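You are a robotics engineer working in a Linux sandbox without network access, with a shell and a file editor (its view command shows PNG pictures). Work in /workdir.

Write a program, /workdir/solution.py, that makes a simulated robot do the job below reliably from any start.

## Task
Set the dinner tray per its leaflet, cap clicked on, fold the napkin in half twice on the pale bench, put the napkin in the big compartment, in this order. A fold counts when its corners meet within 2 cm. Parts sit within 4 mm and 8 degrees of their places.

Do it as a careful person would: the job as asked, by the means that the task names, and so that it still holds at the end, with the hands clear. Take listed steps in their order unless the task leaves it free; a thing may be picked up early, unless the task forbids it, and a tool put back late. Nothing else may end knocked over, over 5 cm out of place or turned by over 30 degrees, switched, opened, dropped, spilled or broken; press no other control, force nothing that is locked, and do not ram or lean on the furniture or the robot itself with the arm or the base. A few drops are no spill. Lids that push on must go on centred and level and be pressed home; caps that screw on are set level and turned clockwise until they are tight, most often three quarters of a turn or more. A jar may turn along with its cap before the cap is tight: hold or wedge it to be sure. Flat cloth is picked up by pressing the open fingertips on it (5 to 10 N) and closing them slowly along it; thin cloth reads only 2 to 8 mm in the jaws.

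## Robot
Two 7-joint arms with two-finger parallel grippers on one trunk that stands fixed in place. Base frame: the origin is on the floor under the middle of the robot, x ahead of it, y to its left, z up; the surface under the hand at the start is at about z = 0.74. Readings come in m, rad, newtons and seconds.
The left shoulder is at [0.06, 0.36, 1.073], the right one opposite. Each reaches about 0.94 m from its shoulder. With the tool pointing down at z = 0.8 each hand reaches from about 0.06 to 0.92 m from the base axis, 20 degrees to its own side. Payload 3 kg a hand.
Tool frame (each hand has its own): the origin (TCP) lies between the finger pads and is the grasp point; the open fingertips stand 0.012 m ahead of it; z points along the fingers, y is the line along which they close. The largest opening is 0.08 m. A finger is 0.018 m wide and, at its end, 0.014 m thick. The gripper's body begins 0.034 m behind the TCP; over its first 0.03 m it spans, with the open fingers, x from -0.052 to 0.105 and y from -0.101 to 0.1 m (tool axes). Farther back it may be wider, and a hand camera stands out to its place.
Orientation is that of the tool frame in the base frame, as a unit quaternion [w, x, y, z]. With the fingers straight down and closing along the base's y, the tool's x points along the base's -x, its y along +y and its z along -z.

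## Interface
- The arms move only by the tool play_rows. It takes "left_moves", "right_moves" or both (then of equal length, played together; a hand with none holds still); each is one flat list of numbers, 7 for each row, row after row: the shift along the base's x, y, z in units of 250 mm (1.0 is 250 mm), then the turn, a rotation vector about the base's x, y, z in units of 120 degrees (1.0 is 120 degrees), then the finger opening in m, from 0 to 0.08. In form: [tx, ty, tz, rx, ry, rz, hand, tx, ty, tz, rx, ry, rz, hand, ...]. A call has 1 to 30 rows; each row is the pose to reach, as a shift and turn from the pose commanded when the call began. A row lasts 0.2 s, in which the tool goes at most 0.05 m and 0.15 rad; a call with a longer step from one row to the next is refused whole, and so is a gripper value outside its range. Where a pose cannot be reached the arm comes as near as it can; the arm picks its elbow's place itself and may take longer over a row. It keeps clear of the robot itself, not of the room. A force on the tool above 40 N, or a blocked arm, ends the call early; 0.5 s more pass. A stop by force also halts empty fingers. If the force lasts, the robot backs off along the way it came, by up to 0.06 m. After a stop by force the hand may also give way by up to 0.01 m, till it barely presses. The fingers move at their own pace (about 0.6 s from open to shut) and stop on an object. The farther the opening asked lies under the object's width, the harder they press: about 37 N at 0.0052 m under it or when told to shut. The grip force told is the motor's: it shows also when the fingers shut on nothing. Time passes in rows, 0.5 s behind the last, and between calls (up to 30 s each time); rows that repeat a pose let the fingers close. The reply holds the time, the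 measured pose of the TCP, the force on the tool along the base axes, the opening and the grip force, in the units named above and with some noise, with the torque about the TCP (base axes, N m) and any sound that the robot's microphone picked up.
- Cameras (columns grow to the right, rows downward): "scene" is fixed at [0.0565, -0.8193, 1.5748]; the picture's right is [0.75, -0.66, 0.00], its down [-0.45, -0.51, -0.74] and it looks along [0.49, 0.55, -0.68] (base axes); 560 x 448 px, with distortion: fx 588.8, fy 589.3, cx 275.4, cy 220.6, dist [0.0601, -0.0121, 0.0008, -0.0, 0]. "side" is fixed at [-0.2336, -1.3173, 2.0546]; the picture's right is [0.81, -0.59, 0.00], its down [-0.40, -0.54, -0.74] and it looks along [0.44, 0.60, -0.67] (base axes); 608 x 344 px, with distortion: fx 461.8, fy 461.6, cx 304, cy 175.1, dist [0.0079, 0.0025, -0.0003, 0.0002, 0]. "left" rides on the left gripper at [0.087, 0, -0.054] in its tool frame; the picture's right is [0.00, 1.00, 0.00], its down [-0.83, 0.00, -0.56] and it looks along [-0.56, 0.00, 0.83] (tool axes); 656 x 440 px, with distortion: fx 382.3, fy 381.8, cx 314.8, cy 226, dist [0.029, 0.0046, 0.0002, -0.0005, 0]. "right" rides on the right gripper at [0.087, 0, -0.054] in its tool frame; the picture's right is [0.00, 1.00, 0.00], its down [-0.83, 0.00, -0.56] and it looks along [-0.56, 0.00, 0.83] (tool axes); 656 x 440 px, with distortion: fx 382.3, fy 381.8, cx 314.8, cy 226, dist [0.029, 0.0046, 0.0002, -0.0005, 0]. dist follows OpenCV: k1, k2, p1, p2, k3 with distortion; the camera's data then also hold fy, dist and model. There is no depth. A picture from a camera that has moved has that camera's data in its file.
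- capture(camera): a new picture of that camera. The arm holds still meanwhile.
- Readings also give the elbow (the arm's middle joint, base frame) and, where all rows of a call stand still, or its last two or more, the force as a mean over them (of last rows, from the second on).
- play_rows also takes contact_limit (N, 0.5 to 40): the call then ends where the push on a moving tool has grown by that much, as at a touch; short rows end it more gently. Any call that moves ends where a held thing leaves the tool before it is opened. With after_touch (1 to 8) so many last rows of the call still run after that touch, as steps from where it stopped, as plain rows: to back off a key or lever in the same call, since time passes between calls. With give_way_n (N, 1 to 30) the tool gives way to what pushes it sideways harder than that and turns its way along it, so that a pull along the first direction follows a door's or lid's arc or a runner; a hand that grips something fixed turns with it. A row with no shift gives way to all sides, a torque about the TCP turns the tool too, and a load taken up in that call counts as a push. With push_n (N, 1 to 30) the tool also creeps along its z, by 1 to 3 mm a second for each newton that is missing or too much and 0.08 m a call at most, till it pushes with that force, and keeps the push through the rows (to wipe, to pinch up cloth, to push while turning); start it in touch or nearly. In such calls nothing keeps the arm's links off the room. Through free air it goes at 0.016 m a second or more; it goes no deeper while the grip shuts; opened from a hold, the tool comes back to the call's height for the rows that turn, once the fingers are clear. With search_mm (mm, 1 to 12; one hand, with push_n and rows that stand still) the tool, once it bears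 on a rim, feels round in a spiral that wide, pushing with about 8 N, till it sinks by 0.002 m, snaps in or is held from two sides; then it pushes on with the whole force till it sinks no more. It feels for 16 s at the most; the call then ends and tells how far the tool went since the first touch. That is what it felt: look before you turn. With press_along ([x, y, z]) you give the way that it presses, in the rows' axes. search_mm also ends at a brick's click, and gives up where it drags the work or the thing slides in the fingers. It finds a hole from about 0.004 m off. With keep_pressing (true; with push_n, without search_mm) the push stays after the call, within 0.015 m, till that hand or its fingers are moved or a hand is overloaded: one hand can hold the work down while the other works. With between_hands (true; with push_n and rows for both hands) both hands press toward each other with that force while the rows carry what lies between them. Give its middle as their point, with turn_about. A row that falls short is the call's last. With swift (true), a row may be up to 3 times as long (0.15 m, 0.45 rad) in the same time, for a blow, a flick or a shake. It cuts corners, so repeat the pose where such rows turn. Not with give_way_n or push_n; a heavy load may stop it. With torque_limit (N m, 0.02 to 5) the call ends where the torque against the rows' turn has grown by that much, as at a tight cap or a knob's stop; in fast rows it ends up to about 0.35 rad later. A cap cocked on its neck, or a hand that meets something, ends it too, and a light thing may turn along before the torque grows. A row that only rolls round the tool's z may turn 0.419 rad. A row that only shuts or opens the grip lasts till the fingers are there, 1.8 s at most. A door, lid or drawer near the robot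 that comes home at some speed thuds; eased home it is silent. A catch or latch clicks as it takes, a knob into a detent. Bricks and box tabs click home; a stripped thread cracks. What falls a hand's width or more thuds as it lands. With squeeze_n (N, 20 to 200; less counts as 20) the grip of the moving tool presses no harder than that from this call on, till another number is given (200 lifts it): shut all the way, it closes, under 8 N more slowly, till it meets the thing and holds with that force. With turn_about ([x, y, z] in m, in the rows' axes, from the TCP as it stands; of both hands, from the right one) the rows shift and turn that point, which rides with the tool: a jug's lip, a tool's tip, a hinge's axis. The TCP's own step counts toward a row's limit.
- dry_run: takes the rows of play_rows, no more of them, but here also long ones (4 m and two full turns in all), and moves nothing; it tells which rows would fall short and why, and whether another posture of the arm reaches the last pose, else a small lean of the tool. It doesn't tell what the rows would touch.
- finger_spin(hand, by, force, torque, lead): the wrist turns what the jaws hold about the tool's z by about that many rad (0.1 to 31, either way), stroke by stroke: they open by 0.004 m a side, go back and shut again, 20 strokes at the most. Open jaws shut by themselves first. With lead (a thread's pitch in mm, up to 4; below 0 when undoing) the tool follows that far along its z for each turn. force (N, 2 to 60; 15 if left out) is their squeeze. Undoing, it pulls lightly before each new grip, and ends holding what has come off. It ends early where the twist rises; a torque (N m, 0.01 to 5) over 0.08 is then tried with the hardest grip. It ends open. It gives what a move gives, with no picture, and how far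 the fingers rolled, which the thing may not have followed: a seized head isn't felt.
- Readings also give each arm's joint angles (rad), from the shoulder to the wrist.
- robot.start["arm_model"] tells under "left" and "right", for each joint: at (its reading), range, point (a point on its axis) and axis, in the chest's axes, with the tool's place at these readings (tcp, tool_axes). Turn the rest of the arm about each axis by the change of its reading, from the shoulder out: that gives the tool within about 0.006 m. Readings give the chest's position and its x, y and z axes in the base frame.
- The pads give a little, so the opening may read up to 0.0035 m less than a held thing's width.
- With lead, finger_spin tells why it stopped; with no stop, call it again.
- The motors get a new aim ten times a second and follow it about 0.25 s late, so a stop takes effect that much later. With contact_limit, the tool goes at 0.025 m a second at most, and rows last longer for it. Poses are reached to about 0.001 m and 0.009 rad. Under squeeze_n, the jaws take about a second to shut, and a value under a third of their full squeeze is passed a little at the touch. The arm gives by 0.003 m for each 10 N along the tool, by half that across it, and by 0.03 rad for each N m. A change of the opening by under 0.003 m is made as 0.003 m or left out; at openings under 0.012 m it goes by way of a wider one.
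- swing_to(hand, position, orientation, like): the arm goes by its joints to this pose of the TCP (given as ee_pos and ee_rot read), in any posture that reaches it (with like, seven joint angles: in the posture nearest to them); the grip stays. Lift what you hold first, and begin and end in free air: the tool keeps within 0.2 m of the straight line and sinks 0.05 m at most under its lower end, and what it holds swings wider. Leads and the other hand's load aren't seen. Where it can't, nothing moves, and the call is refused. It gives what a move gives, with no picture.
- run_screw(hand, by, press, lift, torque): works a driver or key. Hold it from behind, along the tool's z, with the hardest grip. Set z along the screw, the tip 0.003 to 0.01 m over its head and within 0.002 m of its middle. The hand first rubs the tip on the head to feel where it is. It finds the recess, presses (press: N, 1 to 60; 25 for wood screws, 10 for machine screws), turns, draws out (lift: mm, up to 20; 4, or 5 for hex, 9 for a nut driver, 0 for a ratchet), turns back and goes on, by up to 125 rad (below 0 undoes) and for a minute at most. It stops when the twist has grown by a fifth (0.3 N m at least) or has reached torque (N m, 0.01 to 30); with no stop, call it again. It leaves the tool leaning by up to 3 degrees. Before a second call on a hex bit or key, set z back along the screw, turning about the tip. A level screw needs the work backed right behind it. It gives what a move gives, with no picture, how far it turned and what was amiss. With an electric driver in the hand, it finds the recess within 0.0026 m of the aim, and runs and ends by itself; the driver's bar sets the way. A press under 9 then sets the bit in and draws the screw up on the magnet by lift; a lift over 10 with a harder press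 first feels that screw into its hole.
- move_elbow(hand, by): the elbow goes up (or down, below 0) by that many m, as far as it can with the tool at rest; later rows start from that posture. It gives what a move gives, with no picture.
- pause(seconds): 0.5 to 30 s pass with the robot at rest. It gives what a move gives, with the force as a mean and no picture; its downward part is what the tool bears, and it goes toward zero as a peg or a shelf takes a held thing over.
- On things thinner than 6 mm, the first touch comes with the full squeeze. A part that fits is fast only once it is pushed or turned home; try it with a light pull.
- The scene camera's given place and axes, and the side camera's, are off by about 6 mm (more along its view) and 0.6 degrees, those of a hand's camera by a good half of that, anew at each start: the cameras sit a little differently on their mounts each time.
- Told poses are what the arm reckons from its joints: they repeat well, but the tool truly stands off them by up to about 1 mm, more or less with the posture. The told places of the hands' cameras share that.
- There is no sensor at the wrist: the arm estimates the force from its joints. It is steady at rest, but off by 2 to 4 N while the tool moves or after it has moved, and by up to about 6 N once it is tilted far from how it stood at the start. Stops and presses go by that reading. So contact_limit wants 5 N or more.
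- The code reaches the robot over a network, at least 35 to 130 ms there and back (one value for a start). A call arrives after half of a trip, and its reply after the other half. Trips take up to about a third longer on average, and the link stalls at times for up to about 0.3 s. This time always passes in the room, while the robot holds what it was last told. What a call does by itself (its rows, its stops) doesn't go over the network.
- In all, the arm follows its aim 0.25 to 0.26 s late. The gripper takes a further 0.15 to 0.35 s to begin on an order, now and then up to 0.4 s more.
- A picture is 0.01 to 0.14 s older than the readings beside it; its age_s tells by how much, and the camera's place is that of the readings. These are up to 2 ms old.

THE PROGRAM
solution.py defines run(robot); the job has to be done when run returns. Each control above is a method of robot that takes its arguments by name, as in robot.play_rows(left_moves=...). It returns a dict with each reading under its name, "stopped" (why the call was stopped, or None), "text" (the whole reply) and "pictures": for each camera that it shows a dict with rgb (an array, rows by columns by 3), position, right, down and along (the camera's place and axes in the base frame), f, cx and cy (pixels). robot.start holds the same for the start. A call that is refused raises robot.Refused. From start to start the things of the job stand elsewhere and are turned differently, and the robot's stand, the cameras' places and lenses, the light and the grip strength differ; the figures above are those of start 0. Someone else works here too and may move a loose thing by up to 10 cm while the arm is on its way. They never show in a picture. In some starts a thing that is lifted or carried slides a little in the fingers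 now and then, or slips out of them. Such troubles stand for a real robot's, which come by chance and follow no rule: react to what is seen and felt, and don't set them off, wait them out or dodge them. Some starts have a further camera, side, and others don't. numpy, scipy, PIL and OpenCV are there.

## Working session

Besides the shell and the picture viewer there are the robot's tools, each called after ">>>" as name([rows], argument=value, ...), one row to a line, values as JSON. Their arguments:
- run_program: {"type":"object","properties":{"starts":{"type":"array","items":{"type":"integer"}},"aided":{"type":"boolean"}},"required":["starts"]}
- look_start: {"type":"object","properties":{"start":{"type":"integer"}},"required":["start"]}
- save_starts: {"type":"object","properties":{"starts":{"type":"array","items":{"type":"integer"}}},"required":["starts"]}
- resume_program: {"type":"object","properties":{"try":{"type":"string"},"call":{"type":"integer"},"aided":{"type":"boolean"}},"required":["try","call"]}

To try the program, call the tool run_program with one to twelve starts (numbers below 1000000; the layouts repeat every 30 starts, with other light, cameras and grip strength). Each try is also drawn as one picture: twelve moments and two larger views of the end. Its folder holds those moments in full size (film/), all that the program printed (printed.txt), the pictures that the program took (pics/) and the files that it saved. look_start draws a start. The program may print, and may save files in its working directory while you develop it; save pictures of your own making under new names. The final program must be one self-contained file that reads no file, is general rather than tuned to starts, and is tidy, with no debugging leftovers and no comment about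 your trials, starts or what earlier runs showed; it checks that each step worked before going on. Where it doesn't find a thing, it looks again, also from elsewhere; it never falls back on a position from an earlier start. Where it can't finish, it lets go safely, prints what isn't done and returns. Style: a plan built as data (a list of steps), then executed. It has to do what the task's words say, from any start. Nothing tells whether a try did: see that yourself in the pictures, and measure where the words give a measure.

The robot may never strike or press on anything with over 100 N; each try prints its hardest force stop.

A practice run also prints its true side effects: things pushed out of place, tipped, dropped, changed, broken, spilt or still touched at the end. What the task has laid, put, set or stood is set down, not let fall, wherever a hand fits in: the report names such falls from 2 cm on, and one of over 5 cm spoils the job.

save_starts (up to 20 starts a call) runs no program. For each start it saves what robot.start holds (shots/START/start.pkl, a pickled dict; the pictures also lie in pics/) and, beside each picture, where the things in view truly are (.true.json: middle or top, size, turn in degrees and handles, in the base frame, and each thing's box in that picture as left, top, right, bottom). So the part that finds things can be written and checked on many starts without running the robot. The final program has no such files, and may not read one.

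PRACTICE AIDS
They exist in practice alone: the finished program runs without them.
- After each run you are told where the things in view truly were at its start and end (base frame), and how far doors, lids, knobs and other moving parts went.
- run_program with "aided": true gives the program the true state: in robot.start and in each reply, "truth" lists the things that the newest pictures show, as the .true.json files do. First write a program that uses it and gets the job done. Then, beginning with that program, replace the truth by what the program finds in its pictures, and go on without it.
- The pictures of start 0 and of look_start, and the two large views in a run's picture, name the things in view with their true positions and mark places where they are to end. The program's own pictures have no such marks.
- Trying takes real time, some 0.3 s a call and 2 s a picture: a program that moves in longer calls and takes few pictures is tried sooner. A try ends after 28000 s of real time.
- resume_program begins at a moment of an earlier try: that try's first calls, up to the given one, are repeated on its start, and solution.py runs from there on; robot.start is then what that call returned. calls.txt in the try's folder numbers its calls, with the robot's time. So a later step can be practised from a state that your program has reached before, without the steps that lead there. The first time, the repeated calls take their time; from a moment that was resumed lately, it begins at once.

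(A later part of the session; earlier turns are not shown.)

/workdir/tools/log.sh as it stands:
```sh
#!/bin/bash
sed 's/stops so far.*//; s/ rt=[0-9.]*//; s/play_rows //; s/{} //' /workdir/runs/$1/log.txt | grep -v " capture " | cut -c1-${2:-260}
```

>>> run_program(starts=[0,2,5,6,9,10,12,20,23,26,41,47], aided=true)

```text
start 0: the program ran to its end; ended at 5 s after 3 calls; force stops 0; side effects: none; picture: runs/069_start0/film.png
truly, at the start (base frame, m): tea cup middle [0.459, 0.168, 0.78], turned -90.0 degrees; dipping dish middle [0.459, 0.086, 0.757], turned -90.0 degrees; vinegar flask middle [0.459, 0.01, 0.779], turned -90.0 degrees; tea cup lid middle [0.537, 0.128, 0.758], turned -90.0 degrees; walnut chopstick middle [0.37, 0.088, 0.759], turned -90.0 degrees; walnut chopstick middle [0.404, 0.088, 0.759], turned -90.0 degrees; flask cap middle [0.537, 0.038, 0.754], turned -90.0 degrees; napkin middle [0.672, 0.264, 0.757], its own corners [[0.613, 0.327, 0.741], [0.594, 0.187, 0.741], [0.751, 0.198, 0.741], [0.734, 0.344, 0.741]], 25% lying open; pale bench top [0.696, -0.25, 0.74], turned -90.0 degrees; big compartment top [0.576, -0.525, 0.745], turned -90.0 degrees; bamboo peg middle [0.597, 0.525, 0.791], turned -90.0 degrees; bamboo peg middle [0.553, 0.525, 0.791], turned -90.0 degrees; bamboo peg middle [0.509, 0.525, 0.791], turned -90.0 degrees; chopstick cup middle [0.686, 0.548, 0.79], turned -90.0 degrees; bamboo peg middle [0.597, 0.57, 0.791], turned -90.0 degrees; bamboo peg middle [0.465, 0.525, 0.791], turned -90.0 degrees
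truly, at the end (base frame, m): tea cup middle [0.459, 0.168, 0.78], turned -90.0 degrees; dipping dish middle [0.459, 0.086, 0.757], turned -90.0 degrees; vinegar flask middle [0.459, 0.01, 0.779], turned -90.0 degrees; tea cup lid middle [0.537, 0.128, 0.758], turned -90.0 degrees; walnut chopstick middle [0.37, 0.088, 0.759], turned -90.0 degrees; walnut chopstick middle [0.404, 0.088, 0.759], turned -90.0 degrees; flask cap middle [0.537, 0.038, 0.754], turned -90.0 degrees; napkin middle [0.672, 0.264, 0.757], its own corners [[0.613, 0.327, 0.741], [0.594, 0.187, 0.741], [0.751, 0.198, 0.741], [0.734, 0.344, 0.741]], 25% lying open; pale bench top [0.696, -0.25, 0.74], turned -90.0 degrees; big compartment top [0.576, -0.525, 0.745], turned -90.0 degrees; bamboo peg middle [0.553, 0.525, 0.791], turned -90.0 degrees; bamboo peg middle [0.597, 0.525, 0.791], turned -90.0 degrees; peg block middle [0.531, 0.547, 0.749], turned -90.0 degrees; dinner tray middle [0.521, -0.525, 0.748], turned -90.0 degrees; chopstick cup middle [0.686, 0.548, 0.79], turned -90.0 degrees; dinner tray leaflet middle [0.873, -0.265, 0.873], turned -94.0 degrees

start 2: the program ran to its end; ended at 5 s after 3 calls; force stops 0; side effects: none; picture: runs/069_start2/film.png
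truly, at the start (base frame, m): tea cup middle [0.449, 0.182, 0.78], turned -95.0 degrees; dipping dish middle [0.442, 0.1, 0.757], turned -95.0 degrees; vinegar flask middle [0.435, 0.024, 0.779], turned -95.0 degrees; tea cup lid middle [0.523, 0.135, 0.758], turned -95.0 degrees; walnut chopstick middle [0.353, 0.109, 0.759], turned -95.0 degrees; walnut chopstick middle [0.387, 0.107, 0.759], turned -95.0 degrees; flask cap middle [0.515, 0.045, 0.754], turned -95.0 degrees; napkin middle [0.672, 0.264, 0.757], its own corners [[0.613, 0.327, 0.741], [0.594, 0.187, 0.741], [0.751, 0.198, 0.741], [0.734, 0.344, 0.741]], 25% lying open; pale bench top [0.696, -0.25, 0.74], turned -90.0 degrees; big compartment top [0.576, -0.525, 0.745], turned -90.0 degrees; dinner tray leaflet middle [0.768, -0.142, 0.873], turned -82.0 degrees; grey prep tray middle [0.445, 0.102, 0.748], turned -95.0 degrees; bamboo peg middle [0.509, 0.525, 0.791], turned -90.0 degrees; bamboo peg middle [0.553, 0.525, 0.791], turned -90.0 degrees; bamboo peg middle [0.465, 0.525, 0.791], turned -90.0 degrees; bamboo peg middle [0.597, 0.525, 0.791], turned -90.0 degrees
truly, at the end (base frame, m): tea cup middle [0.449, 0.182, 0.78], turned -95.0 degrees; dipping dish middle [0.442, 0.1, 0.757], turned -95.0 degrees; vinegar flask middle [0.435, 0.024, 0.779], turned -95.0 degrees; tea cup lid middle [0.523, 0.135, 0.758], turned -95.0 degrees; walnut chopstick middle [0.353, 0.109, 0.759], turned -95.0 degrees; walnut chopstick middle [0.387, 0.107, 0.759], turned -95.0 degrees; flask cap middle [0.515, 0.045, 0.754], turned -95.0 degrees; napkin middle [0.672, 0.264, 0.757], its own corners [[0.613, 0.327, 0.741], [0.594, 0.187, 0.741], [0.751, 0.198, 0.741], [0.734, 0.344, 0.741]],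 25% lying open; pale bench top [0.696, -0.25, 0.74], turned -90.0 degrees; big compartment top [0.576, -0.525, 0.745], turned -90.0 degrees; bamboo peg middle [0.465, 0.525, 0.791], turned -90.0 degrees; bamboo peg middle [0.509, 0.525, 0.791], turned -90.0 degrees; bamboo peg middle [0.465, 0.57, 0.791], turned -90.0 degrees; bamboo peg middle [0.553, 0.525, 0.791], turned -90.0 degrees; bamboo peg middle [0.509, 0.57, 0.791], turned -90.0 degrees; bamboo peg middle [0.553, 0.57, 0.791], turned -90.0 degrees

start 5: the program ran to its end; ended at 34 s after 22 calls; force stops 0; side effects: none; picture: runs/069_start5/film.png
truly, at the start (base frame, m): tea cup middle [0.445, 0.169, 0.78], turned -91.0 degrees; dipping dish middle [0.444, 0.087, 0.757], turned -91.0 degrees; vinegar flask middle [0.442, 0.011, 0.779], turned -91.0 degrees; tea cup lid middle [0.522, 0.128, 0.758], turned -91.0 degrees; walnut chopstick middle [0.355, 0.09, 0.759], turned -91.0 degrees; walnut chopstick middle [0.389, 0.089, 0.759], turned -91.0 degrees; flask cap middle [0.521, 0.038, 0.754], turned -91.0 degrees; napkin middle [0.672, 0.264, 0.757], its own corners [[0.613, 0.327, 0.741], [0.594, 0.187, 0.741], [0.751, 0.198, 0.741], [0.734, 0.344, 0.741]], 25% lying open; pale bench top [0.696, -0.25, 0.74], turned -90.0 degrees; big compartment top [0.576, -0.525, 0.745], turned -90.0 degrees; grey prep tray middle [0.447, 0.089, 0.748], turned -91.0 degrees; dinner tray leaflet middle [0.857, -0.282, 0.873], turned -105.0 degrees; bamboo peg middle [0.509, 0.525, 0.791], turned -90.0 degrees; bamboo peg middle [0.553, 0.525, 0.791], turned -90.0 degrees; dinner tray middle [0.521, -0.525, 0.748], turned -90.0 degrees; bamboo peg middle [0.597, 0.525, 0.791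], turned -90.0 degrees
truly, at the end (base frame, m): tea cup middle [0.445, 0.169, 0.78], turned -91.0 degrees; dipping dish middle [0.444, 0.087, 0.757], turned -91.0 degrees; vinegar flask middle [0.442, 0.011, 0.779], turned -91.0 degrees; tea cup lid middle [0.522, 0.128, 0.758], turned -91.0 degrees; walnut chopstick middle [0.355, 0.09, 0.759], turned -91.0 degrees; walnut chopstick middle [0.389, 0.089, 0.759], turned -91.0 degrees; flask cap middle [0.521, 0.038, 0.754], turned -91.0 degrees; napkin middle [0.672, 0.264, 0.757], its own corners [[0.613, 0.327, 0.741], [0.594, 0.187, 0.741], [0.751, 0.198, 0.741], [0.734, 0.344, 0.741]], 25% lying open; pale bench top [0.696, -0.25, 0.74], turned -90.0 degrees; big compartment top [0.576, -0.525, 0.745], turned -90.0 degrees; grey prep tray middle [0.447, 0.089, 0.748], turned -91.0 degrees; bamboo peg middle [0.465, 0.525, 0.791], turned -90.0 degrees; bamboo peg middle [0.509, 0.525, 0.791], turned -90.0 degrees; bamboo peg middle [0.465, 0.57, 0.791], turned -90.0 degrees; bamboo peg middle [0.553, 0.525, 0.791], turned -90.0 degrees; bamboo peg middle [0.509, 0.57, 0.791], turned -90.0 degrees

start 6: the program ran to its end; ended at 5 s after 3 calls; force stops 0; side effects: none; picture: runs/069_start6/film.png
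truly, at the start (base frame, m): tea cup middle [0.442, 0.18, 0.78], turned -86.0 degrees; dipping dish middle [0.449, 0.098, 0.757], turned -86.0 degrees; vinegar flask middle [0.455, 0.022, 0.779], turned -86.0 degrees; tea cup lid middle [0.523, 0.146, 0.758], turned -86.0 degrees; walnut chopstick middle [0.36, 0.093, 0.759], turned -86.0 degrees; walnut chopstick middle [0.394, 0.096, 0.759], turned -86.0 degrees; flask cap middle [0.53, 0.057, 0.754], turned -86.0 degrees; napkin middle [0.672, 0.265, 0.757], its own corners [[0.613, 0.327, 0.741], [0.594, 0.187, 0.741], [0.751, 0.199, 0.741], [0.734, 0.344, 0.741]], 25% lying open; pale bench top [0.696, -0.25, 0.74], turned -90.0 degrees; big compartment top [0.576, -0.525, 0.745], turned -90.0 degrees; bamboo peg middle [0.553, 0.525, 0.791], turned -90.0 degrees; bamboo peg middle [0.597, 0.525, 0.791], turned -90.0 degrees; bamboo peg middle [0.509, 0.525, 0.791], turned -90.0 degrees; bamboo peg middle [0.465, 0.525, 0.791], turned -90.0 degrees; bamboo peg middle [0.553, 0.57, 0.791], turned -90.0 degrees; bamboo peg middle [0.597, 0.57, 0.791], turned -90.0 degrees
truly, at the end (base frame, m): tea cup middle [0.442, 0.18, 0.78], turned -86.0 degrees; dipping dish middle [0.449, 0.098, 0.757], turned -86.0 degrees; vinegar flask middle [0.455, 0.022, 0.779], turned -86.0 degrees; tea cup lid middle [0.523, 0.146, 0.758], turned -86.0 degrees; walnut chopstick middle [0.36, 0.093, 0.759], turned -86.0 degrees; walnut chopstick middle [0.394, 0.096, 0.759], turned -86.0 degrees; flask cap middle [0.53, 0.057, 0.754], turned -86.0 degrees; napkin middle [0.672, 0.265, 0.757], its own corners [[0.613, 0.327, 0.741], [0.594, 0.187, 0.741], [0.751, 0.199, 0.741], [0.734, 0.344, 0.741]], 25% lying open; pale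 bench top [0.696, -0.25, 0.74], turned -90.0 degrees; big compartment top [0.576, -0.525, 0.745], turned -90.0 degrees; bamboo peg middle [0.509, 0.525, 0.791], turned -90.0 degrees; bamboo peg middle [0.553, 0.525, 0.791], turned -90.0 degrees; bamboo peg middle [0.509, 0.57, 0.791], turned -90.0 degrees; bamboo peg middle [0.553, 0.57, 0.791], turned -90.0 degrees; bamboo peg middle [0.597, 0.525, 0.791], turned -90.0 degrees; bamboo peg middle [0.597, 0.57, 0.791], turned -90.0 degrees

start 9: the program ran to its end; ended at 5 s after 3 calls; force stops 0; side effects: none; picture: runs/069_start9/film.png
truly, at the start (base frame, m): tea cup middle [0.429, 0.186, 0.78], turned -89.0 degrees; dipping dish middle [0.43, 0.104, 0.757], turned -89.0 degrees; vinegar flask middle [0.431, 0.028, 0.779], turned -89.0 degrees; tea cup lid middle [0.507, 0.147, 0.758], turned -89.0 degrees; walnut chopstick middle [0.341, 0.105, 0.759], turned -89.0 degrees; walnut chopstick middle [0.375, 0.105, 0.759], turned -89.0 degrees; flask cap middle [0.508, 0.057, 0.754], turned -89.0 degrees; napkin middle [0.672, 0.265, 0.757], its own corners [[0.613, 0.327, 0.741], [0.594, 0.187, 0.741], [0.751, 0.199, 0.741], [0.734, 0.344, 0.741]], 25% lying open; pale bench top [0.696, -0.25, 0.74], turned -90.0 degrees; big compartment top [0.576, -0.525, 0.745], turned -90.0 degrees; dinner tray leaflet middle [0.87, -0.243, 0.873], turned -84.0 degrees; bamboo peg middle [0.597, 0.525, 0.791], turned -90.0 degrees; bamboo peg middle [0.553, 0.525, 0.791], turned -90.0 degrees; dinner tray middle [0.521, -0.525, 0.748], turned -90.0 degrees; bamboo peg middle [0.509, 0.525, 0.791], turned -90.0 degrees; chopstick cup middle [0.686, 0.548, 0.79], turned -90.0 degrees
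truly, at the end (base frame, m): tea cup middle [0.429, 0.186, 0.78], turned -89.0 degrees; dipping dish middle [0.43, 0.104, 0.757], turned -89.0 degrees; vinegar flask middle [0.431, 0.028, 0.779], turned -89.0 degrees; tea cup lid middle [0.507, 0.147, 0.758], turned -89.0 degrees; walnut chopstick middle [0.341, 0.105, 0.759], turned -89.0 degrees; walnut chopstick middle [0.375, 0.105, 0.759], turned -89.0 degrees; flask cap middle [0.508, 0.057, 0.754], turned -89.0 degrees; napkin middle [0.672, 0.265, 0.757], its own corners [[0.613, 0.327, 0.741], [0.594, 0.187, 0.741], [0.751, 0.199, 0.741], [0.734, 0.344, 0.741]], 25% lying open; pale bench top [0.696, -0.25, 0.74], turned -90.0 degrees; big compartment top [0.576, -0.525, 0.745], turned -90.0 degrees; bamboo peg middle [0.465, 0.525, 0.791], turned -90.0 degrees; bamboo peg middle [0.509, 0.525, 0.791], turned -90.0 degrees; bamboo peg middle [0.465, 0.57, 0.791], turned -90.0 degrees; bamboo peg middle [0.553, 0.525, 0.791], turned -90.0 degrees; bamboo peg middle [0.509, 0.57, 0.791], turned -90.0 degrees; bamboo peg middle [0.553, 0.57, 0.791], turned -90.0 degrees

start 10: the program ran to its end; ended at 5 s after 3 calls; force stops 0; side effects: none; picture: runs/069_start10/film.png
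truly, at the start (base frame, m): tea cup middle [0.456, 0.187, 0.78], turned -95.0 degrees; dipping dish middle [0.448, 0.105, 0.757], turned -95.0 degrees; vinegar flask middle [0.441, 0.03, 0.779], turned -95.0 degrees; tea cup lid middle [0.53, 0.14, 0.758], turned -95.0 degrees; walnut chopstick middle [0.36, 0.116, 0.759], turned -95.0 degrees; walnut chopstick middle [0.394, 0.112, 0.759], turned -95.0 degrees; flask cap middle [0.521, 0.05, 0.754], turned -95.0 degrees; napkin middle [0.672, 0.265, 0.757], its own corners [[0.613, 0.327, 0.741], [0.594, 0.187, 0.741], [0.751, 0.199, 0.741], [0.734, 0.344, 0.741]], 25% lying open; pale bench top [0.696, -0.25, 0.74], turned -90.0 degrees; big compartment top [0.576, -0.525, 0.745], turned -90.0 degrees; grey prep tray middle [0.451, 0.107, 0.748], turned -95.0 degrees; bamboo peg middle [0.597, 0.525, 0.791], turned -90.0 degrees; bamboo peg middle [0.553, 0.525, 0.791], turned -90.0 degrees; bamboo peg middle [0.509, 0.525, 0.791], turned -90.0 degrees; dinner tray middle [0.521, -0.525, 0.748], turned -90.0 degrees; bamboo peg middle [0.465, 0.525, 0.791], turned -90.0 degrees
truly, at the end (base frame, m): tea cup middle [0.456, 0.187, 0.78], turned -95.0 degrees; dipping dish middle [0.448, 0.105, 0.757], turned -95.0 degrees; vinegar flask middle [0.441, 0.03, 0.779], turned -95.0 degrees; tea cup lid middle [0.53, 0.14, 0.758], turned -95.0 degrees; walnut chopstick middle [0.36, 0.116, 0.759], turned -95.0 degrees; walnut chopstick middle [0.394, 0.112, 0.759], turned -95.0 degrees; flask cap middle [0.521, 0.05, 0.754], turned -95.0 degrees; napkin middle [0.672, 0.265, 0.757], its own corners [[0.613, 0.327, 0.741], [0.594, 0.187, 0.741], [0.751, 0.199, 0.741], [0.734, 0.344, 0.741]], 25% lying open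; pale bench top [0.696, -0.25, 0.74], turned -90.0 degrees; big compartment top [0.576, -0.525, 0.745], turned -90.0 degrees; bamboo peg middle [0.465, 0.525, 0.791], turned -90.0 degrees; bamboo peg middle [0.509, 0.525, 0.791], turned -90.0 degrees; bamboo peg middle [0.465, 0.57, 0.791], turned -90.0 degrees; bamboo peg middle [0.553, 0.525, 0.791], turned -90.0 degrees; bamboo peg middle [0.509, 0.57, 0.791], turned -90.0 degrees; bamboo peg middle [0.553, 0.57, 0.791], turned -90.0 degrees

start 12: the program ran to its end; ended at 5 s after 3 calls; force stops 0; side effects: none; picture: runs/069_start12/film.png
truly, at the start (base frame, m): tea cup middle [0.441, 0.177, 0.78], turned -93.0 degrees; dipping dish middle [0.438, 0.095, 0.757], turned -93.0 degrees; vinegar flask middle [0.434, 0.019, 0.779], turned -93.0 degrees; tea cup lid middle [0.517, 0.133, 0.758], turned -93.0 degrees; walnut chopstick middle [0.349, 0.101, 0.759], turned -93.0 degrees; walnut chopstick middle [0.383, 0.1, 0.759], turned -93.0 degrees; flask cap middle [0.513, 0.044, 0.754], turned -93.0 degrees; napkin middle [0.672, 0.265, 0.757], its own corners [[0.613, 0.327, 0.741], [0.594, 0.187, 0.741], [0.751, 0.199, 0.741], [0.734, 0.344, 0.741]], 25% lying open; pale bench top [0.696, -0.25, 0.74], turned -90.0 degrees; big compartment top [0.576, -0.525, 0.745], turned -90.0 degrees; grey prep tray middle [0.441, 0.097, 0.748], turned -93.0 degrees; dinner tray leaflet middle [0.748, -0.129, 0.873], turned -89.0 degrees; bamboo peg middle [0.597, 0.525, 0.791], turned -90.0 degrees; bamboo peg middle [0.553, 0.525, 0.791], turned -90.0 degrees; bamboo peg middle [0.509, 0.525, 0.791], turned -90.0 degrees; bamboo peg middle [0.465, 0.525, 0.791], turned -90.0 degrees
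truly, at the end (base frame, m): tea cup middle [0.441, 0.177, 0.78], turned -93.0 degrees; dipping dish middle [0.438, 0.095, 0.757], turned -93.0 degrees; vinegar flask middle [0.434, 0.019, 0.779], turned -93.0 degrees; tea cup lid middle [0.517, 0.133, 0.758], turned -93.0 degrees; walnut chopstick middle [0.349, 0.101, 0.759], turned -93.0 degrees; walnut chopstick middle [0.383, 0.1, 0.759], turned -93.0 degrees; flask cap middle [0.513, 0.044, 0.754], turned -93.0 degrees; napkin middle [0.672, 0.265, 0.757], its own corners [[0.613, 0.327, 0.741], [0.594, 0.187, 0.741], [0.751, 0.199, 0.741], [0.734, 0.344, 0.741]], 25% lying open; pale bench top [0.696, -0.25, 0.74], turned -90.0 degrees; big compartment top [0.576, -0.525, 0.745], turned -90.0 degrees; bamboo peg middle [0.553, 0.525, 0.791], turned -90.0 degrees; bamboo peg middle [0.553, 0.57, 0.791], turned -90.0 degrees; bamboo peg middle [0.597, 0.525, 0.791], turned -90.0 degrees; bamboo peg middle [0.597, 0.57, 0.791], turned -90.0 degrees; peg block middle [0.531, 0.548, 0.749], turned -90.0 degrees; dinner tray middle [0.521, -0.525, 0.748], turned -90.0 degrees

start 20: the program ran to its end; ended at 86 s after 56 calls; force stops 0; side effects: none; picture: runs/069_start20/film.png
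truly, at the start (base frame, m): tea cup middle [0.495, 0.222, 0.78], turned -86.0 degrees; dipping dish middle [0.5, 0.14, 0.757], turned -86.0 degrees; vinegar flask middle [0.505, 0.064, 0.779], turned -86.0 degrees; tea cup lid middle [0.576, 0.187, 0.758], turned -86.0 degrees; walnut chopstick middle [0.411, 0.137, 0.759], turned -86.0 degrees; walnut chopstick middle [0.445, 0.139, 0.759], turned -86.0 degrees; flask cap middle [0.581, 0.097, 0.754], turned -86.0 degrees; napkin middle [0.722, 0.315, 0.757], its own corners [[0.663, 0.377, 0.741], [0.644, 0.237, 0.741], [0.801, 0.249, 0.741], [0.784, 0.394, 0.741]], 25% lying open; pale bench top [0.746, -0.2, 0.74], turned -90.0 degrees; big compartment top [0.626, -0.475, 0.745], turned -90.0 degrees; grey prep tray middle [0.503, 0.142, 0.748], turned -86.0 degrees; bamboo peg middle [0.515, 0.575, 0.791], turned -90.0 degrees; bamboo peg middle [0.559, 0.575, 0.791], turned -90.0 degrees; bamboo peg middle [0.603, 0.575, 0.791], turned -90.0 degrees; bamboo peg middle [0.647, 0.575, 0.791], turned -90.0 degrees; bamboo peg middle [0.515, 0.62, 0.791], turned -90.0 degrees
truly, at the end (base frame, m): tea cup middle [0.478, -0.399, 0.781], turned -86.0 degrees; dipping dish middle [0.478, -0.475, 0.758], turned -132.0 degrees; vinegar flask middle [0.505, 0.064, 0.779], turned -86.0 degrees; tea cup lid middle [0.576, 0.187, 0.758], turned -86.0 degrees; walnut chopstick middle [0.411, 0.137, 0.759], turned -86.0 degrees; walnut chopstick middle [0.445, 0.139, 0.759], turned -86.0 degrees; flask cap middle [0.581, 0.097, 0.754], turned -86.0 degrees; napkin middle [0.722, 0.315, 0.757], its own corners [[0.663, 0.377, 0.741], [0.644, 0.237, 0.741], [0.801, 0.249, 0.741], [0.784, 0.394, 0.741]], 25% lying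 open; pale bench top [0.746, -0.2, 0.74], turned -90.0 degrees; big compartment top [0.626, -0.475, 0.745], turned -90.0 degrees; grey prep tray middle [0.503, 0.142, 0.748], turned -86.0 degrees; bamboo peg middle [0.515, 0.575, 0.791], turned -90.0 degrees; bamboo peg middle [0.559, 0.575, 0.791], turned -90.0 degrees; bamboo peg middle [0.515, 0.62, 0.791], turned -90.0 degrees; bamboo peg middle [0.603, 0.575, 0.791], turned -90.0 degrees; bamboo peg middle [0.559, 0.62, 0.791], turned -90.0 degrees

start 23: the program ran to its end; ended at 5 s after 3 calls; force stops 0; side effects: none; picture: runs/069_start23/film.png
truly, at the start (base frame, m): tea cup middle [0.437, 0.182, 0.78], turned -88.0 degrees; dipping dish middle [0.44, 0.1, 0.757], turned -88.0 degrees; vinegar flask middle [0.442, 0.024, 0.779], turned -88.0 degrees; tea cup lid middle [0.516, 0.144, 0.758], turned -88.0 degrees; walnut chopstick middle [0.351, 0.099, 0.759], turned -88.0 degrees; walnut chopstick middle [0.385, 0.1, 0.759], turned -88.0 degrees; flask cap middle [0.519, 0.054, 0.754], turned -88.0 degrees; napkin middle [0.672, 0.265, 0.757], its own corners [[0.613, 0.327, 0.741], [0.594, 0.187, 0.741], [0.751, 0.199, 0.741], [0.734, 0.344, 0.741]], 25% lying open; pale bench top [0.696, -0.25, 0.74], turned -90.0 degrees; big compartment top [0.576, -0.525, 0.745], turned -90.0 degrees; grey prep tray middle [0.443, 0.102, 0.748], turned -88.0 degrees; dinner tray leaflet middle [0.871, -0.22, 0.873], turned -102.0 degrees; bamboo peg middle [0.553, 0.525, 0.791], turned -90.0 degrees; bamboo peg middle [0.509, 0.525, 0.791], turned -90.0 degrees; bamboo peg middle [0.597, 0.525, 0.791], turned -90.0 degrees; bamboo peg middle [0.465, 0.525, 0.791], turned -90.0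 degrees
truly, at the end (base frame, m): tea cup middle [0.437, 0.182, 0.78], turned -88.0 degrees; dipping dish middle [0.44, 0.1, 0.757], turned -88.0 degrees; vinegar flask middle [0.442, 0.024, 0.779], turned -88.0 degrees; tea cup lid middle [0.516, 0.144, 0.758], turned -88.0 degrees; walnut chopstick middle [0.351, 0.099, 0.759], turned -88.0 degrees; walnut chopstick middle [0.385, 0.1, 0.759], turned -88.0 degrees; flask cap middle [0.519, 0.054, 0.754], turned -88.0 degrees; napkin middle [0.672, 0.265, 0.757], its own corners [[0.613, 0.327, 0.741], [0.594, 0.187, 0.741], [0.751, 0.199, 0.741], [0.734, 0.344, 0.741]], 25% lying open; pale bench top [0.696, -0.25, 0.74], turned -90.0 degrees; big compartment top [0.576, -0.525, 0.745], turned -90.0 degrees; bamboo peg middle [0.465, 0.525, 0.791], turned -90.0 degrees; bamboo peg middle [0.509, 0.525, 0.791], turned -90.0 degrees; bamboo peg middle [0.465, 0.57, 0.791], turned -90.0 degrees; bamboo peg middle [0.553, 0.525, 0.791], turned -90.0 degrees; bamboo peg middle [0.509, 0.57, 0.791], turned -90.0 degrees; bamboo peg middle [0.553, 0.57, 0.791], turned -90.0 degrees

start 26: the program ran to its end; ended at 5 s after 3 calls; force stops 0; side effects: none; picture: runs/069_start26/film.png
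truly, at the start (base frame, m): tea cup middle [0.45, 0.179, 0.78], turned -92.0 degrees; dipping dish middle [0.448, 0.097, 0.757], turned -92.0 degrees; vinegar flask middle [0.446, 0.021, 0.779], turned -92.0 degrees; tea cup lid middle [0.527, 0.137, 0.758], turned -92.0 degrees; walnut chopstick middle [0.359, 0.101, 0.759], turned -92.0 degrees; walnut chopstick middle [0.393, 0.1, 0.759], turned -92.0 degrees; flask cap middle [0.524, 0.047, 0.754], turned -92.0 degrees; napkin middle [0.672, 0.264, 0.757], its own corners [[0.613, 0.327, 0.741], [0.594, 0.187, 0.741], [0.751, 0.198, 0.741], [0.734, 0.344, 0.741]], 25% lying open; pale bench top [0.696, -0.25, 0.74], turned -90.0 degrees; big compartment top [0.576, -0.525, 0.745], turned -90.0 degrees; dinner tray leaflet middle [0.828, -0.367, 0.873], turned -95.0 degrees; bamboo peg middle [0.553, 0.525, 0.791], turned -90.0 degrees; bamboo peg middle [0.509, 0.525, 0.791], turned -90.0 degrees; bamboo peg middle [0.597, 0.525, 0.791], turned -90.0 degrees; bamboo peg middle [0.465, 0.525, 0.791], turned -90.0 degrees; dinner tray middle [0.521, -0.525, 0.748], turned -90.0 degrees
truly, at the end (base frame, m): tea cup middle [0.45, 0.179, 0.78], turned -92.0 degrees; dipping dish middle [0.448, 0.097, 0.757], turned -92.0 degrees; vinegar flask middle [0.446, 0.021, 0.779], turned -92.0 degrees; tea cup lid middle [0.527, 0.137, 0.758], turned -92.0 degrees; walnut chopstick middle [0.359, 0.101, 0.759], turned -92.0 degrees; walnut chopstick middle [0.393, 0.1, 0.759], turned -92.0 degrees; flask cap middle [0.524, 0.047, 0.754], turned -92.0 degrees; napkin middle [0.672, 0.264, 0.757], its own corners [[0.613, 0.327, 0.741], [0.594, 0.187, 0.741], [0.751, 0.198, 0.741], [0.734, 0.344, 0.741]], 25%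 lying open; pale bench top [0.696, -0.25, 0.74], turned -90.0 degrees; big compartment top [0.576, -0.525, 0.745], turned -90.0 degrees; bamboo peg middle [0.465, 0.525, 0.791], turned -90.0 degrees; bamboo peg middle [0.509, 0.525, 0.791], turned -90.0 degrees; bamboo peg middle [0.465, 0.57, 0.791], turned -90.0 degrees; bamboo peg middle [0.553, 0.525, 0.791], turned -90.0 degrees; bamboo peg middle [0.509, 0.57, 0.791], turned -90.0 degrees; bamboo peg middle [0.553, 0.57, 0.791], turned -90.0 degrees

start 41: the program ran to its end; ended at 5 s after 3 calls; force stops 0; side effects: none; picture: runs/069_start41/film.png
truly, at the start (base frame, m): tea cup middle [0.459, 0.198, 0.78], turned -90.0 degrees; dipping dish middle [0.46, 0.116, 0.757], turned -90.0 degrees; vinegar flask middle [0.46, 0.04, 0.779], turned -90.0 degrees; tea cup lid middle [0.537, 0.158, 0.758], turned -90.0 degrees; walnut chopstick middle [0.371, 0.117, 0.759], turned -90.0 degrees; walnut chopstick middle [0.405, 0.117, 0.759], turned -90.0 degrees; flask cap middle [0.538, 0.068, 0.754], turned -90.0 degrees; napkin middle [0.672, 0.264, 0.757], its own corners [[0.613, 0.327, 0.741], [0.594, 0.187, 0.741], [0.751, 0.198, 0.741], [0.734, 0.344, 0.741]], 25% lying open; pale bench top [0.696, -0.25, 0.74], turned -90.0 degrees; big compartment top [0.576, -0.525, 0.745], turned -90.0 degrees; bamboo peg middle [0.597, 0.525, 0.791], turned -90.0 degrees; bamboo peg middle [0.553, 0.525, 0.791], turned -90.0 degrees; bamboo peg middle [0.509, 0.525, 0.791], turned -90.0 degrees; bamboo peg middle [0.465, 0.525, 0.791], turned -90.0 degrees; bamboo peg middle [0.597, 0.57, 0.791], turned -90.0 degrees; bamboo peg middle [0.553, 0.57, 0.791], turned -90.0 degrees
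truly, at the end (base frame, m): tea cup middle [0.459, 0.198, 0.78], turned -90.0 degrees; dipping dish middle [0.46, 0.116, 0.757], turned -90.0 degrees; vinegar flask middle [0.46, 0.04, 0.779], turned -90.0 degrees; tea cup lid middle [0.537, 0.158, 0.758], turned -90.0 degrees; walnut chopstick middle [0.371, 0.117, 0.759], turned -90.0 degrees; walnut chopstick middle [0.405, 0.117, 0.759], turned -90.0 degrees; flask cap middle [0.538, 0.068, 0.754], turned -90.0 degrees; napkin middle [0.672, 0.264, 0.757], its own corners [[0.613, 0.327, 0.741], [0.594, 0.187, 0.741], [0.751, 0.198, 0.741], [0.734, 0.344, 0.741]], 25% lying open; pale bench top [0.696, -0.25, 0.74], turned -90.0 degrees; big compartment top [0.576, -0.525, 0.745], turned -90.0 degrees; bamboo peg middle [0.465, 0.525, 0.791], turned -90.0 degrees; bamboo peg middle [0.509, 0.525, 0.791], turned -90.0 degrees; bamboo peg middle [0.465, 0.57, 0.791], turned -90.0 degrees; bamboo peg middle [0.553, 0.525, 0.791], turned -90.0 degrees; bamboo peg middle [0.509, 0.57, 0.791], turned -90.0 degrees; bamboo peg middle [0.553, 0.57, 0.791], turned -90.0 degrees

start 47: the program ran to its end; ended at 6 s after 3 calls; force stops 0; side effects: none; picture: runs/069_start47/film.png
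truly, at the start (base frame, m): tea cup middle [0.431, 0.166, 0.78], turned -90.0 degrees; dipping dish middle [0.432, 0.084, 0.757], turned -90.0 degrees; vinegar flask middle [0.432, 0.008, 0.779], turned -90.0 degrees; tea cup lid middle [0.509, 0.127, 0.758], turned -90.0 degrees; walnut chopstick middle [0.343, 0.086, 0.759], turned -90.0 degrees; walnut chopstick middle [0.377, 0.086, 0.759], turned -90.0 degrees; flask cap middle [0.51, 0.037, 0.754], turned -90.0 degrees; napkin middle [0.672, 0.264, 0.757], its own corners [[0.613, 0.327, 0.741], [0.594, 0.187, 0.741], [0.751, 0.198, 0.741], [0.734, 0.344, 0.741]], 25% lying open; pale bench top [0.696, -0.25, 0.74], turned -90.0 degrees; big compartment top [0.576, -0.525, 0.745], turned -90.0 degrees; grey prep tray middle [0.435, 0.086, 0.748], turned -90.0 degrees; dinner tray leaflet middle [0.77, -0.17, 0.873], turned -93.0 degrees; bamboo peg middle [0.553, 0.525, 0.791], turned -90.0 degrees; bamboo peg middle [0.509, 0.525, 0.791], turned -90.0 degrees; bamboo peg middle [0.597, 0.525, 0.791], turned -90.0 degrees; bamboo peg middle [0.465, 0.525, 0.791], turned -90.0 degrees
truly, at the end (base frame, m): tea cup middle [0.431, 0.166, 0.78], turned -90.0 degrees; dipping dish middle [0.432, 0.084, 0.757], turned -90.0 degrees; vinegar flask middle [0.432, 0.008, 0.779], turned -90.0 degrees; tea cup lid middle [0.509, 0.127, 0.758], turned -90.0 degrees; walnut chopstick middle [0.343, 0.086, 0.759], turned -90.0 degrees; walnut chopstick middle [0.377, 0.086, 0.759], turned -90.0 degrees; flask cap middle [0.51, 0.037, 0.754], turned -90.0 degrees; napkin middle [0.672, 0.264, 0.757], its own corners [[0.613, 0.327, 0.741], [0.594, 0.187, 0.741], [0.751, 0.198, 0.741], [0.734, 0.344, 0.741]],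 25% lying open; pale bench top [0.696, -0.25, 0.74], turned -90.0 degrees; big compartment top [0.576, -0.525, 0.745], turned -90.0 degrees; bamboo peg middle [0.465, 0.525, 0.791], turned -90.0 degrees; bamboo peg middle [0.509, 0.525, 0.791], turned -90.0 degrees; bamboo peg middle [0.465, 0.57, 0.791], turned -90.0 degrees; bamboo peg middle [0.553, 0.525, 0.791], turned -90.0 degrees; bamboo peg middle [0.509, 0.57, 0.791], turned -90.0 degrees; bamboo peg middle [0.553, 0.57, 0.791], turned -90.0 degrees
```

```bash
cd /workdir && for s in 0 5 20; do tail -4 runs/069_start$s/log.txt | cut -c1-200; done; grep "^T" runs/069_start20/log.txt | cut -c1-220
```

```text
    t=truth('dinner tray')[0]; job.tray=np.r_[t['centre'][:2],t['yaw']+90]
      ~~~~~~~~~~~~~~~~~~~~^^^
IndexError: list index out of range

  File "solution.py", line 186, in go
    raise Failed(stopped)
<run_path>.Failed: the right arm fell short

  File "solution.py", line 186, in go
    raise Failed(stopped)
<run_path>.Failed: the right arm fell short

T yaw tea cup 90 0.012
T around tea cup [-0. -0. 18.] tilt 0 yaw -86.0 [0.495, 0.222, 0.78] 0.0799
T path [[495, 222, 836], [500, 148, 865], [500, 70, 879], [500, -9, 879], [500, -88, 824], [500, -166, 822], [500, -245, 822], [500, -324, 822], [498, -400, 822]]
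T lifted tea cup [-0. -0. 18.] tilt 1 yaw -86.0 [0.495, 0.222, 0.818] 0.0545
T preplace tea cup [-1.  0. 18.] tilt 1 yaw -86.0 [0.478, -0.399, 0.804] 0.0545
T touch stopped in row 5 (right hand): [ 0.1 -1.  -0.6]
T placed tea cup [-2. -0. 75.] tilt 0 yaw -86.0 [0.478, -0.399, 0.781] 0.0683
T yaw dipping dish 135 0.005240909556643254
T around dipping dish [ 0. -0. 12.] tilt 0 yaw -86.0 [0.5, 0.14, 0.757] 0.0799
T path [[500, 140, 798], [560, 120, 836], [560, 41, 848], [560, -39, 807], [560, -119, 792], [560, -198, 792], [560, -278, 792], [560, -358, 839], [560, -437, 839], [518, -475, 792]]
T lifted dipping dish [ 0.  1. 11.] tilt 0 yaw -86.0 [0.5, 0.139, 0.786] 0.0554
T preplace dipping dish [ 0.  1. 11.] tilt 0 yaw -132.0 [0.477, -0.476, 0.78] 0.0554
T touch stopped in row 5 (right hand): [0.3 0.1 3.3]
T placed dipping dish [ 0. -0. 77.] tilt 0 yaw -132.0 [0.478, -0.475, 0.758] 0.0693
Traceback (most recent call last):
```

```bash
cd /workdir && tools/log.sh 069_start5 200 | grep "#" | tail -4; tools/log.sh 069_start20 200 | grep "#" | tail -12; python3 - <<'E'
import pickle
r=pickle.load(open('/workdir/runs/069_start0/rec.pkl','rb'))
print([t['name'] for t in r[0][3]])
r=pickle.load(open('/workdir/runs/069_start5/rec.pkl','rb'))
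for x in r: print(x[0],x[4]['right_joint angles'],x[4]['right_ee_pos'],[t['name'] for t in x[3]])
E
```

```text
  #16 t=24.9 | r[11] [0.4461, -0.5248, 0.86] F[0.6, 0.3, -1.8] o=0.08 g=0.1
  #18 t=27.9 | r[11] [0.4462, -0.5254, 0.8599] F[-0.8, 0.9, -1.5] o=0.08 g=0.1
  #20 t=31.9 | r[15] [0.556, -0.1499, 1.0788] F[1.4, 0.0, -1.9] o=0.08 g=0.0
  #22 t=34.1 | r[8] [0.4885, 0.0289, 1.0292] F[2.0, 1.3, -1.4] o=0.08 g=0.0 || right hand SHORT: row 6 (row 6: joint 1 at its end (1 is at the shoulder); short by 0.013 m and 0.035 rad)
  #39 t=57.9 | r[14] [0.5063, 0.1443, 0.9545] F[0.3, -0.5, 0.5] o=0.0799 g=0.0
  #41 t=62.3 | r[18] [0.4999, 0.1393, 0.8109] F[0.8, -0.3, 0.8] o=0.0799 g=0.0
  #43 {'contact_limit': 6} t=64.8 | r[9] [0.4997, 0.1399, 0.7689] F[-0.1, -0.1, 0.2] o=0.0799 g=0.1
  #45 {'squeeze_n': 40} t=66.8 | r[2] [0.4998, 0.1401, 0.7689] F[-0.1, -0.5, -0.5] o=0.0554 g=38.5
  #46 t=67.9 | r[3] [0.5009, 0.1402, 0.7974] F[0.4, -1.2, -1.1] o=0.0554 g=37.9
  #48 t=72.4 | r[19] [0.5597, -0.1781, 0.792] F[0.2, 0.8, -0.3] o=0.0554 g=37.5
  #49 t=76.8 | r[19] [0.4777, -0.476, 0.7909] F[1.6, 0.5, -0.5] o=0.0554 g=37.7
  #51 t=77.6 | r[1] [0.4779, -0.4744, 0.7899] F[-0.1, 0.1, 0.0] o=0.0554 g=37.6
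  #52 {'contact_limit': 6} t=79.3 | r[5] [0.4783, -0.4749, 0.7728] F[-0.4, 0.6, -1.3] o=0.0554 g=38.0 || stopped in row 5 (right hand): touch
  #53 t=80.5 | r[1] [0.4784, -0.4748, 0.7726] F[0.3, -0.4, -0.5] o=0.0693 g=0.1
  #54 t=81.6 | r[3] [0.478, -0.4745, 0.8348] F[0.4, -0.1, -0.2] o=0.0693 g=0.0
  #56 t=86.4 | r[19] [0.5714, 0.1269, 0.9483] F[-0.6, -0.1, 1.0] o=0.0799 g=0.1 || right hand SHORT: row 17 (row 17: the arm is stretched; short by 0.023 m and 0.035 rad)
['tea cup', 'dipping dish', 'vinegar flask', 'tea cup lid', 'walnut chopstick', 'walnut chopstick', 'flask cap', 'napkin', 'pale bench', 'big compartment', 'bamboo peg', 'bamboo peg', 'bamboo peg', 'bamboo peg', 'bamboo peg', 'bamboo peg']
survey_tray [-0.105, 0.365, -0.073, 1.477, -0.079, 1.887, -0.185] [0.5899, -0.4702, 1.0962] ['tea cup', 'dipping dish', 'vinegar flask', 'tea cup lid', 'walnut chopstick', 'walnut chopstick', 'flask cap', 'napkin', 'pale bench', 'big compartment', 'bamboo peg', 'bamboo peg', 'bamboo peg', 'bamboo peg', 'peg block', 'dinner tray']
cal [-0.218, -0.147, -0.19, 2.648, -0.04, 0.635, 1.206] [0.4456, -0.5243, 0.9308] ['tea cup', 'dipping dish', 'vinegar flask', 'tea cup lid', 'walnut chopstick', 'walnut chopstick', 'flask cap', 'napkin', 'pale bench', 'big compartment', 'dinner tray', 'bamboo peg', 'bamboo peg', 'bamboo peg', 'bamboo peg', 'peg block']
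cal [-0.089, -0.145, -0.323, 2.646, -0.079, 0.632, -0.356] [0.4469, -0.5251, 0.9296] ['tea cup', 'dipping dish', 'vinegar flask', 'tea cup lid', 'walnut chopstick', 'walnut chopstick', 'flask cap', 'napkin', 'pale bench', 'big compartment', 'dinner tray', 'bamboo peg', 'bamboo peg', 'bamboo peg', 'bamboo peg', 'peg block']
cal [0.045, -0.155, -0.464, 2.644, -0.117, 0.641, -1.894] [0.4462, -0.5255, 0.9303] ['tea cup', 'dipping dish', 'vinegar flask', 'tea cup lid', 'walnut chopstick', 'walnut chopstick', 'flask cap', 'napkin', 'pale bench', 'big compartment', 'dinner tray', 'bamboo peg', 'bamboo peg', 'bamboo peg', 'bamboo peg', 'peg block']
cal [0.194, -0.173, -0.618, 2.648, -0.166, 0.637, -3.339] [0.4455, -0.5247, 0.9299] ['tea cup', 'dipping dish', 'vinegar flask', 'tea cup lid', 'walnut chopstick', 'walnut chopstick', 'flask cap', 'napkin', 'pale bench', 'big compartment', 'dinner tray', 'bamboo peg', 'bamboo peg', 'bamboo peg', 'bamboo peg', 'peg block']
cal [0.237, 0.07, -0.623, 2.663, 0.105, 0.424, -3.531] [0.4462, -0.5253, 0.86] ['tea cup', 'dipping dish', 'vinegar flask', 'tea cup lid', 'walnut chopstick', 'walnut chopstick', 'flask cap', 'napkin', 'pale bench', 'big compartment', 'dinner tray', 'bamboo peg', 'bamboo peg', 'bamboo peg', 'bamboo peg', 'peg block']
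cal [0.307, 0.075, -0.691, 2.663, 0.122, 0.428, -2.061] [0.4458, -0.5249, 0.8598] ['tea cup', 'dipping dish', 'vinegar flask', 'tea cup lid', 'walnut chopstick', 'walnut chopstick', 'flask cap', 'napkin', 'pale bench', 'big compartment', 'dinner tray', 'bamboo peg', 'bamboo peg', 'bamboo peg', 'bamboo peg', 'peg block']
cal [0.515, 0.091, -0.887, 2.663, 0.176, 0.429, -0.534] [0.4461, -0.5248, 0.86] ['tea cup', 'dipping dish', 'vinegar flask', 'tea cup lid', 'walnut chopstick', 'walnut chopstick', 'flask cap', 'napkin', 'pale bench', 'big compartment', 'dinner tray', 'bamboo peg', 'bamboo peg', 'bamboo peg', 'bamboo peg', 'peg block']
cal [0.822, 0.164, -1.164, 2.653, 0.346, 0.449, 0.922] [0.4462, -0.5254, 0.8599] ['tea cup', 'dipping dish', 'vinegar flask', 'tea cup lid', 'walnut chopstick', 'walnut chopstick', 'flask cap', 'napkin', 'pale bench', 'big compartment', 'dinner tray', 'bamboo peg', 'bamboo peg', 'bamboo peg', 'bamboo peg', 'peg block']
survey_mid [2.381, -0.483, -1.827, 1.78, -0.274, 1.545, 0.639] [0.556, -0.1499, 1.0788] ['tea cup', 'dipping dish', 'vinegar flask', 'tea cup lid', 'walnut chopstick', 'walnut chopstick', 'flask cap', 'napkin', 'pale bench', 'big compartment', 'bamboo peg', 'bamboo peg', 'bamboo peg', 'bamboo peg', 'peg block', 'chopstick cup']
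```

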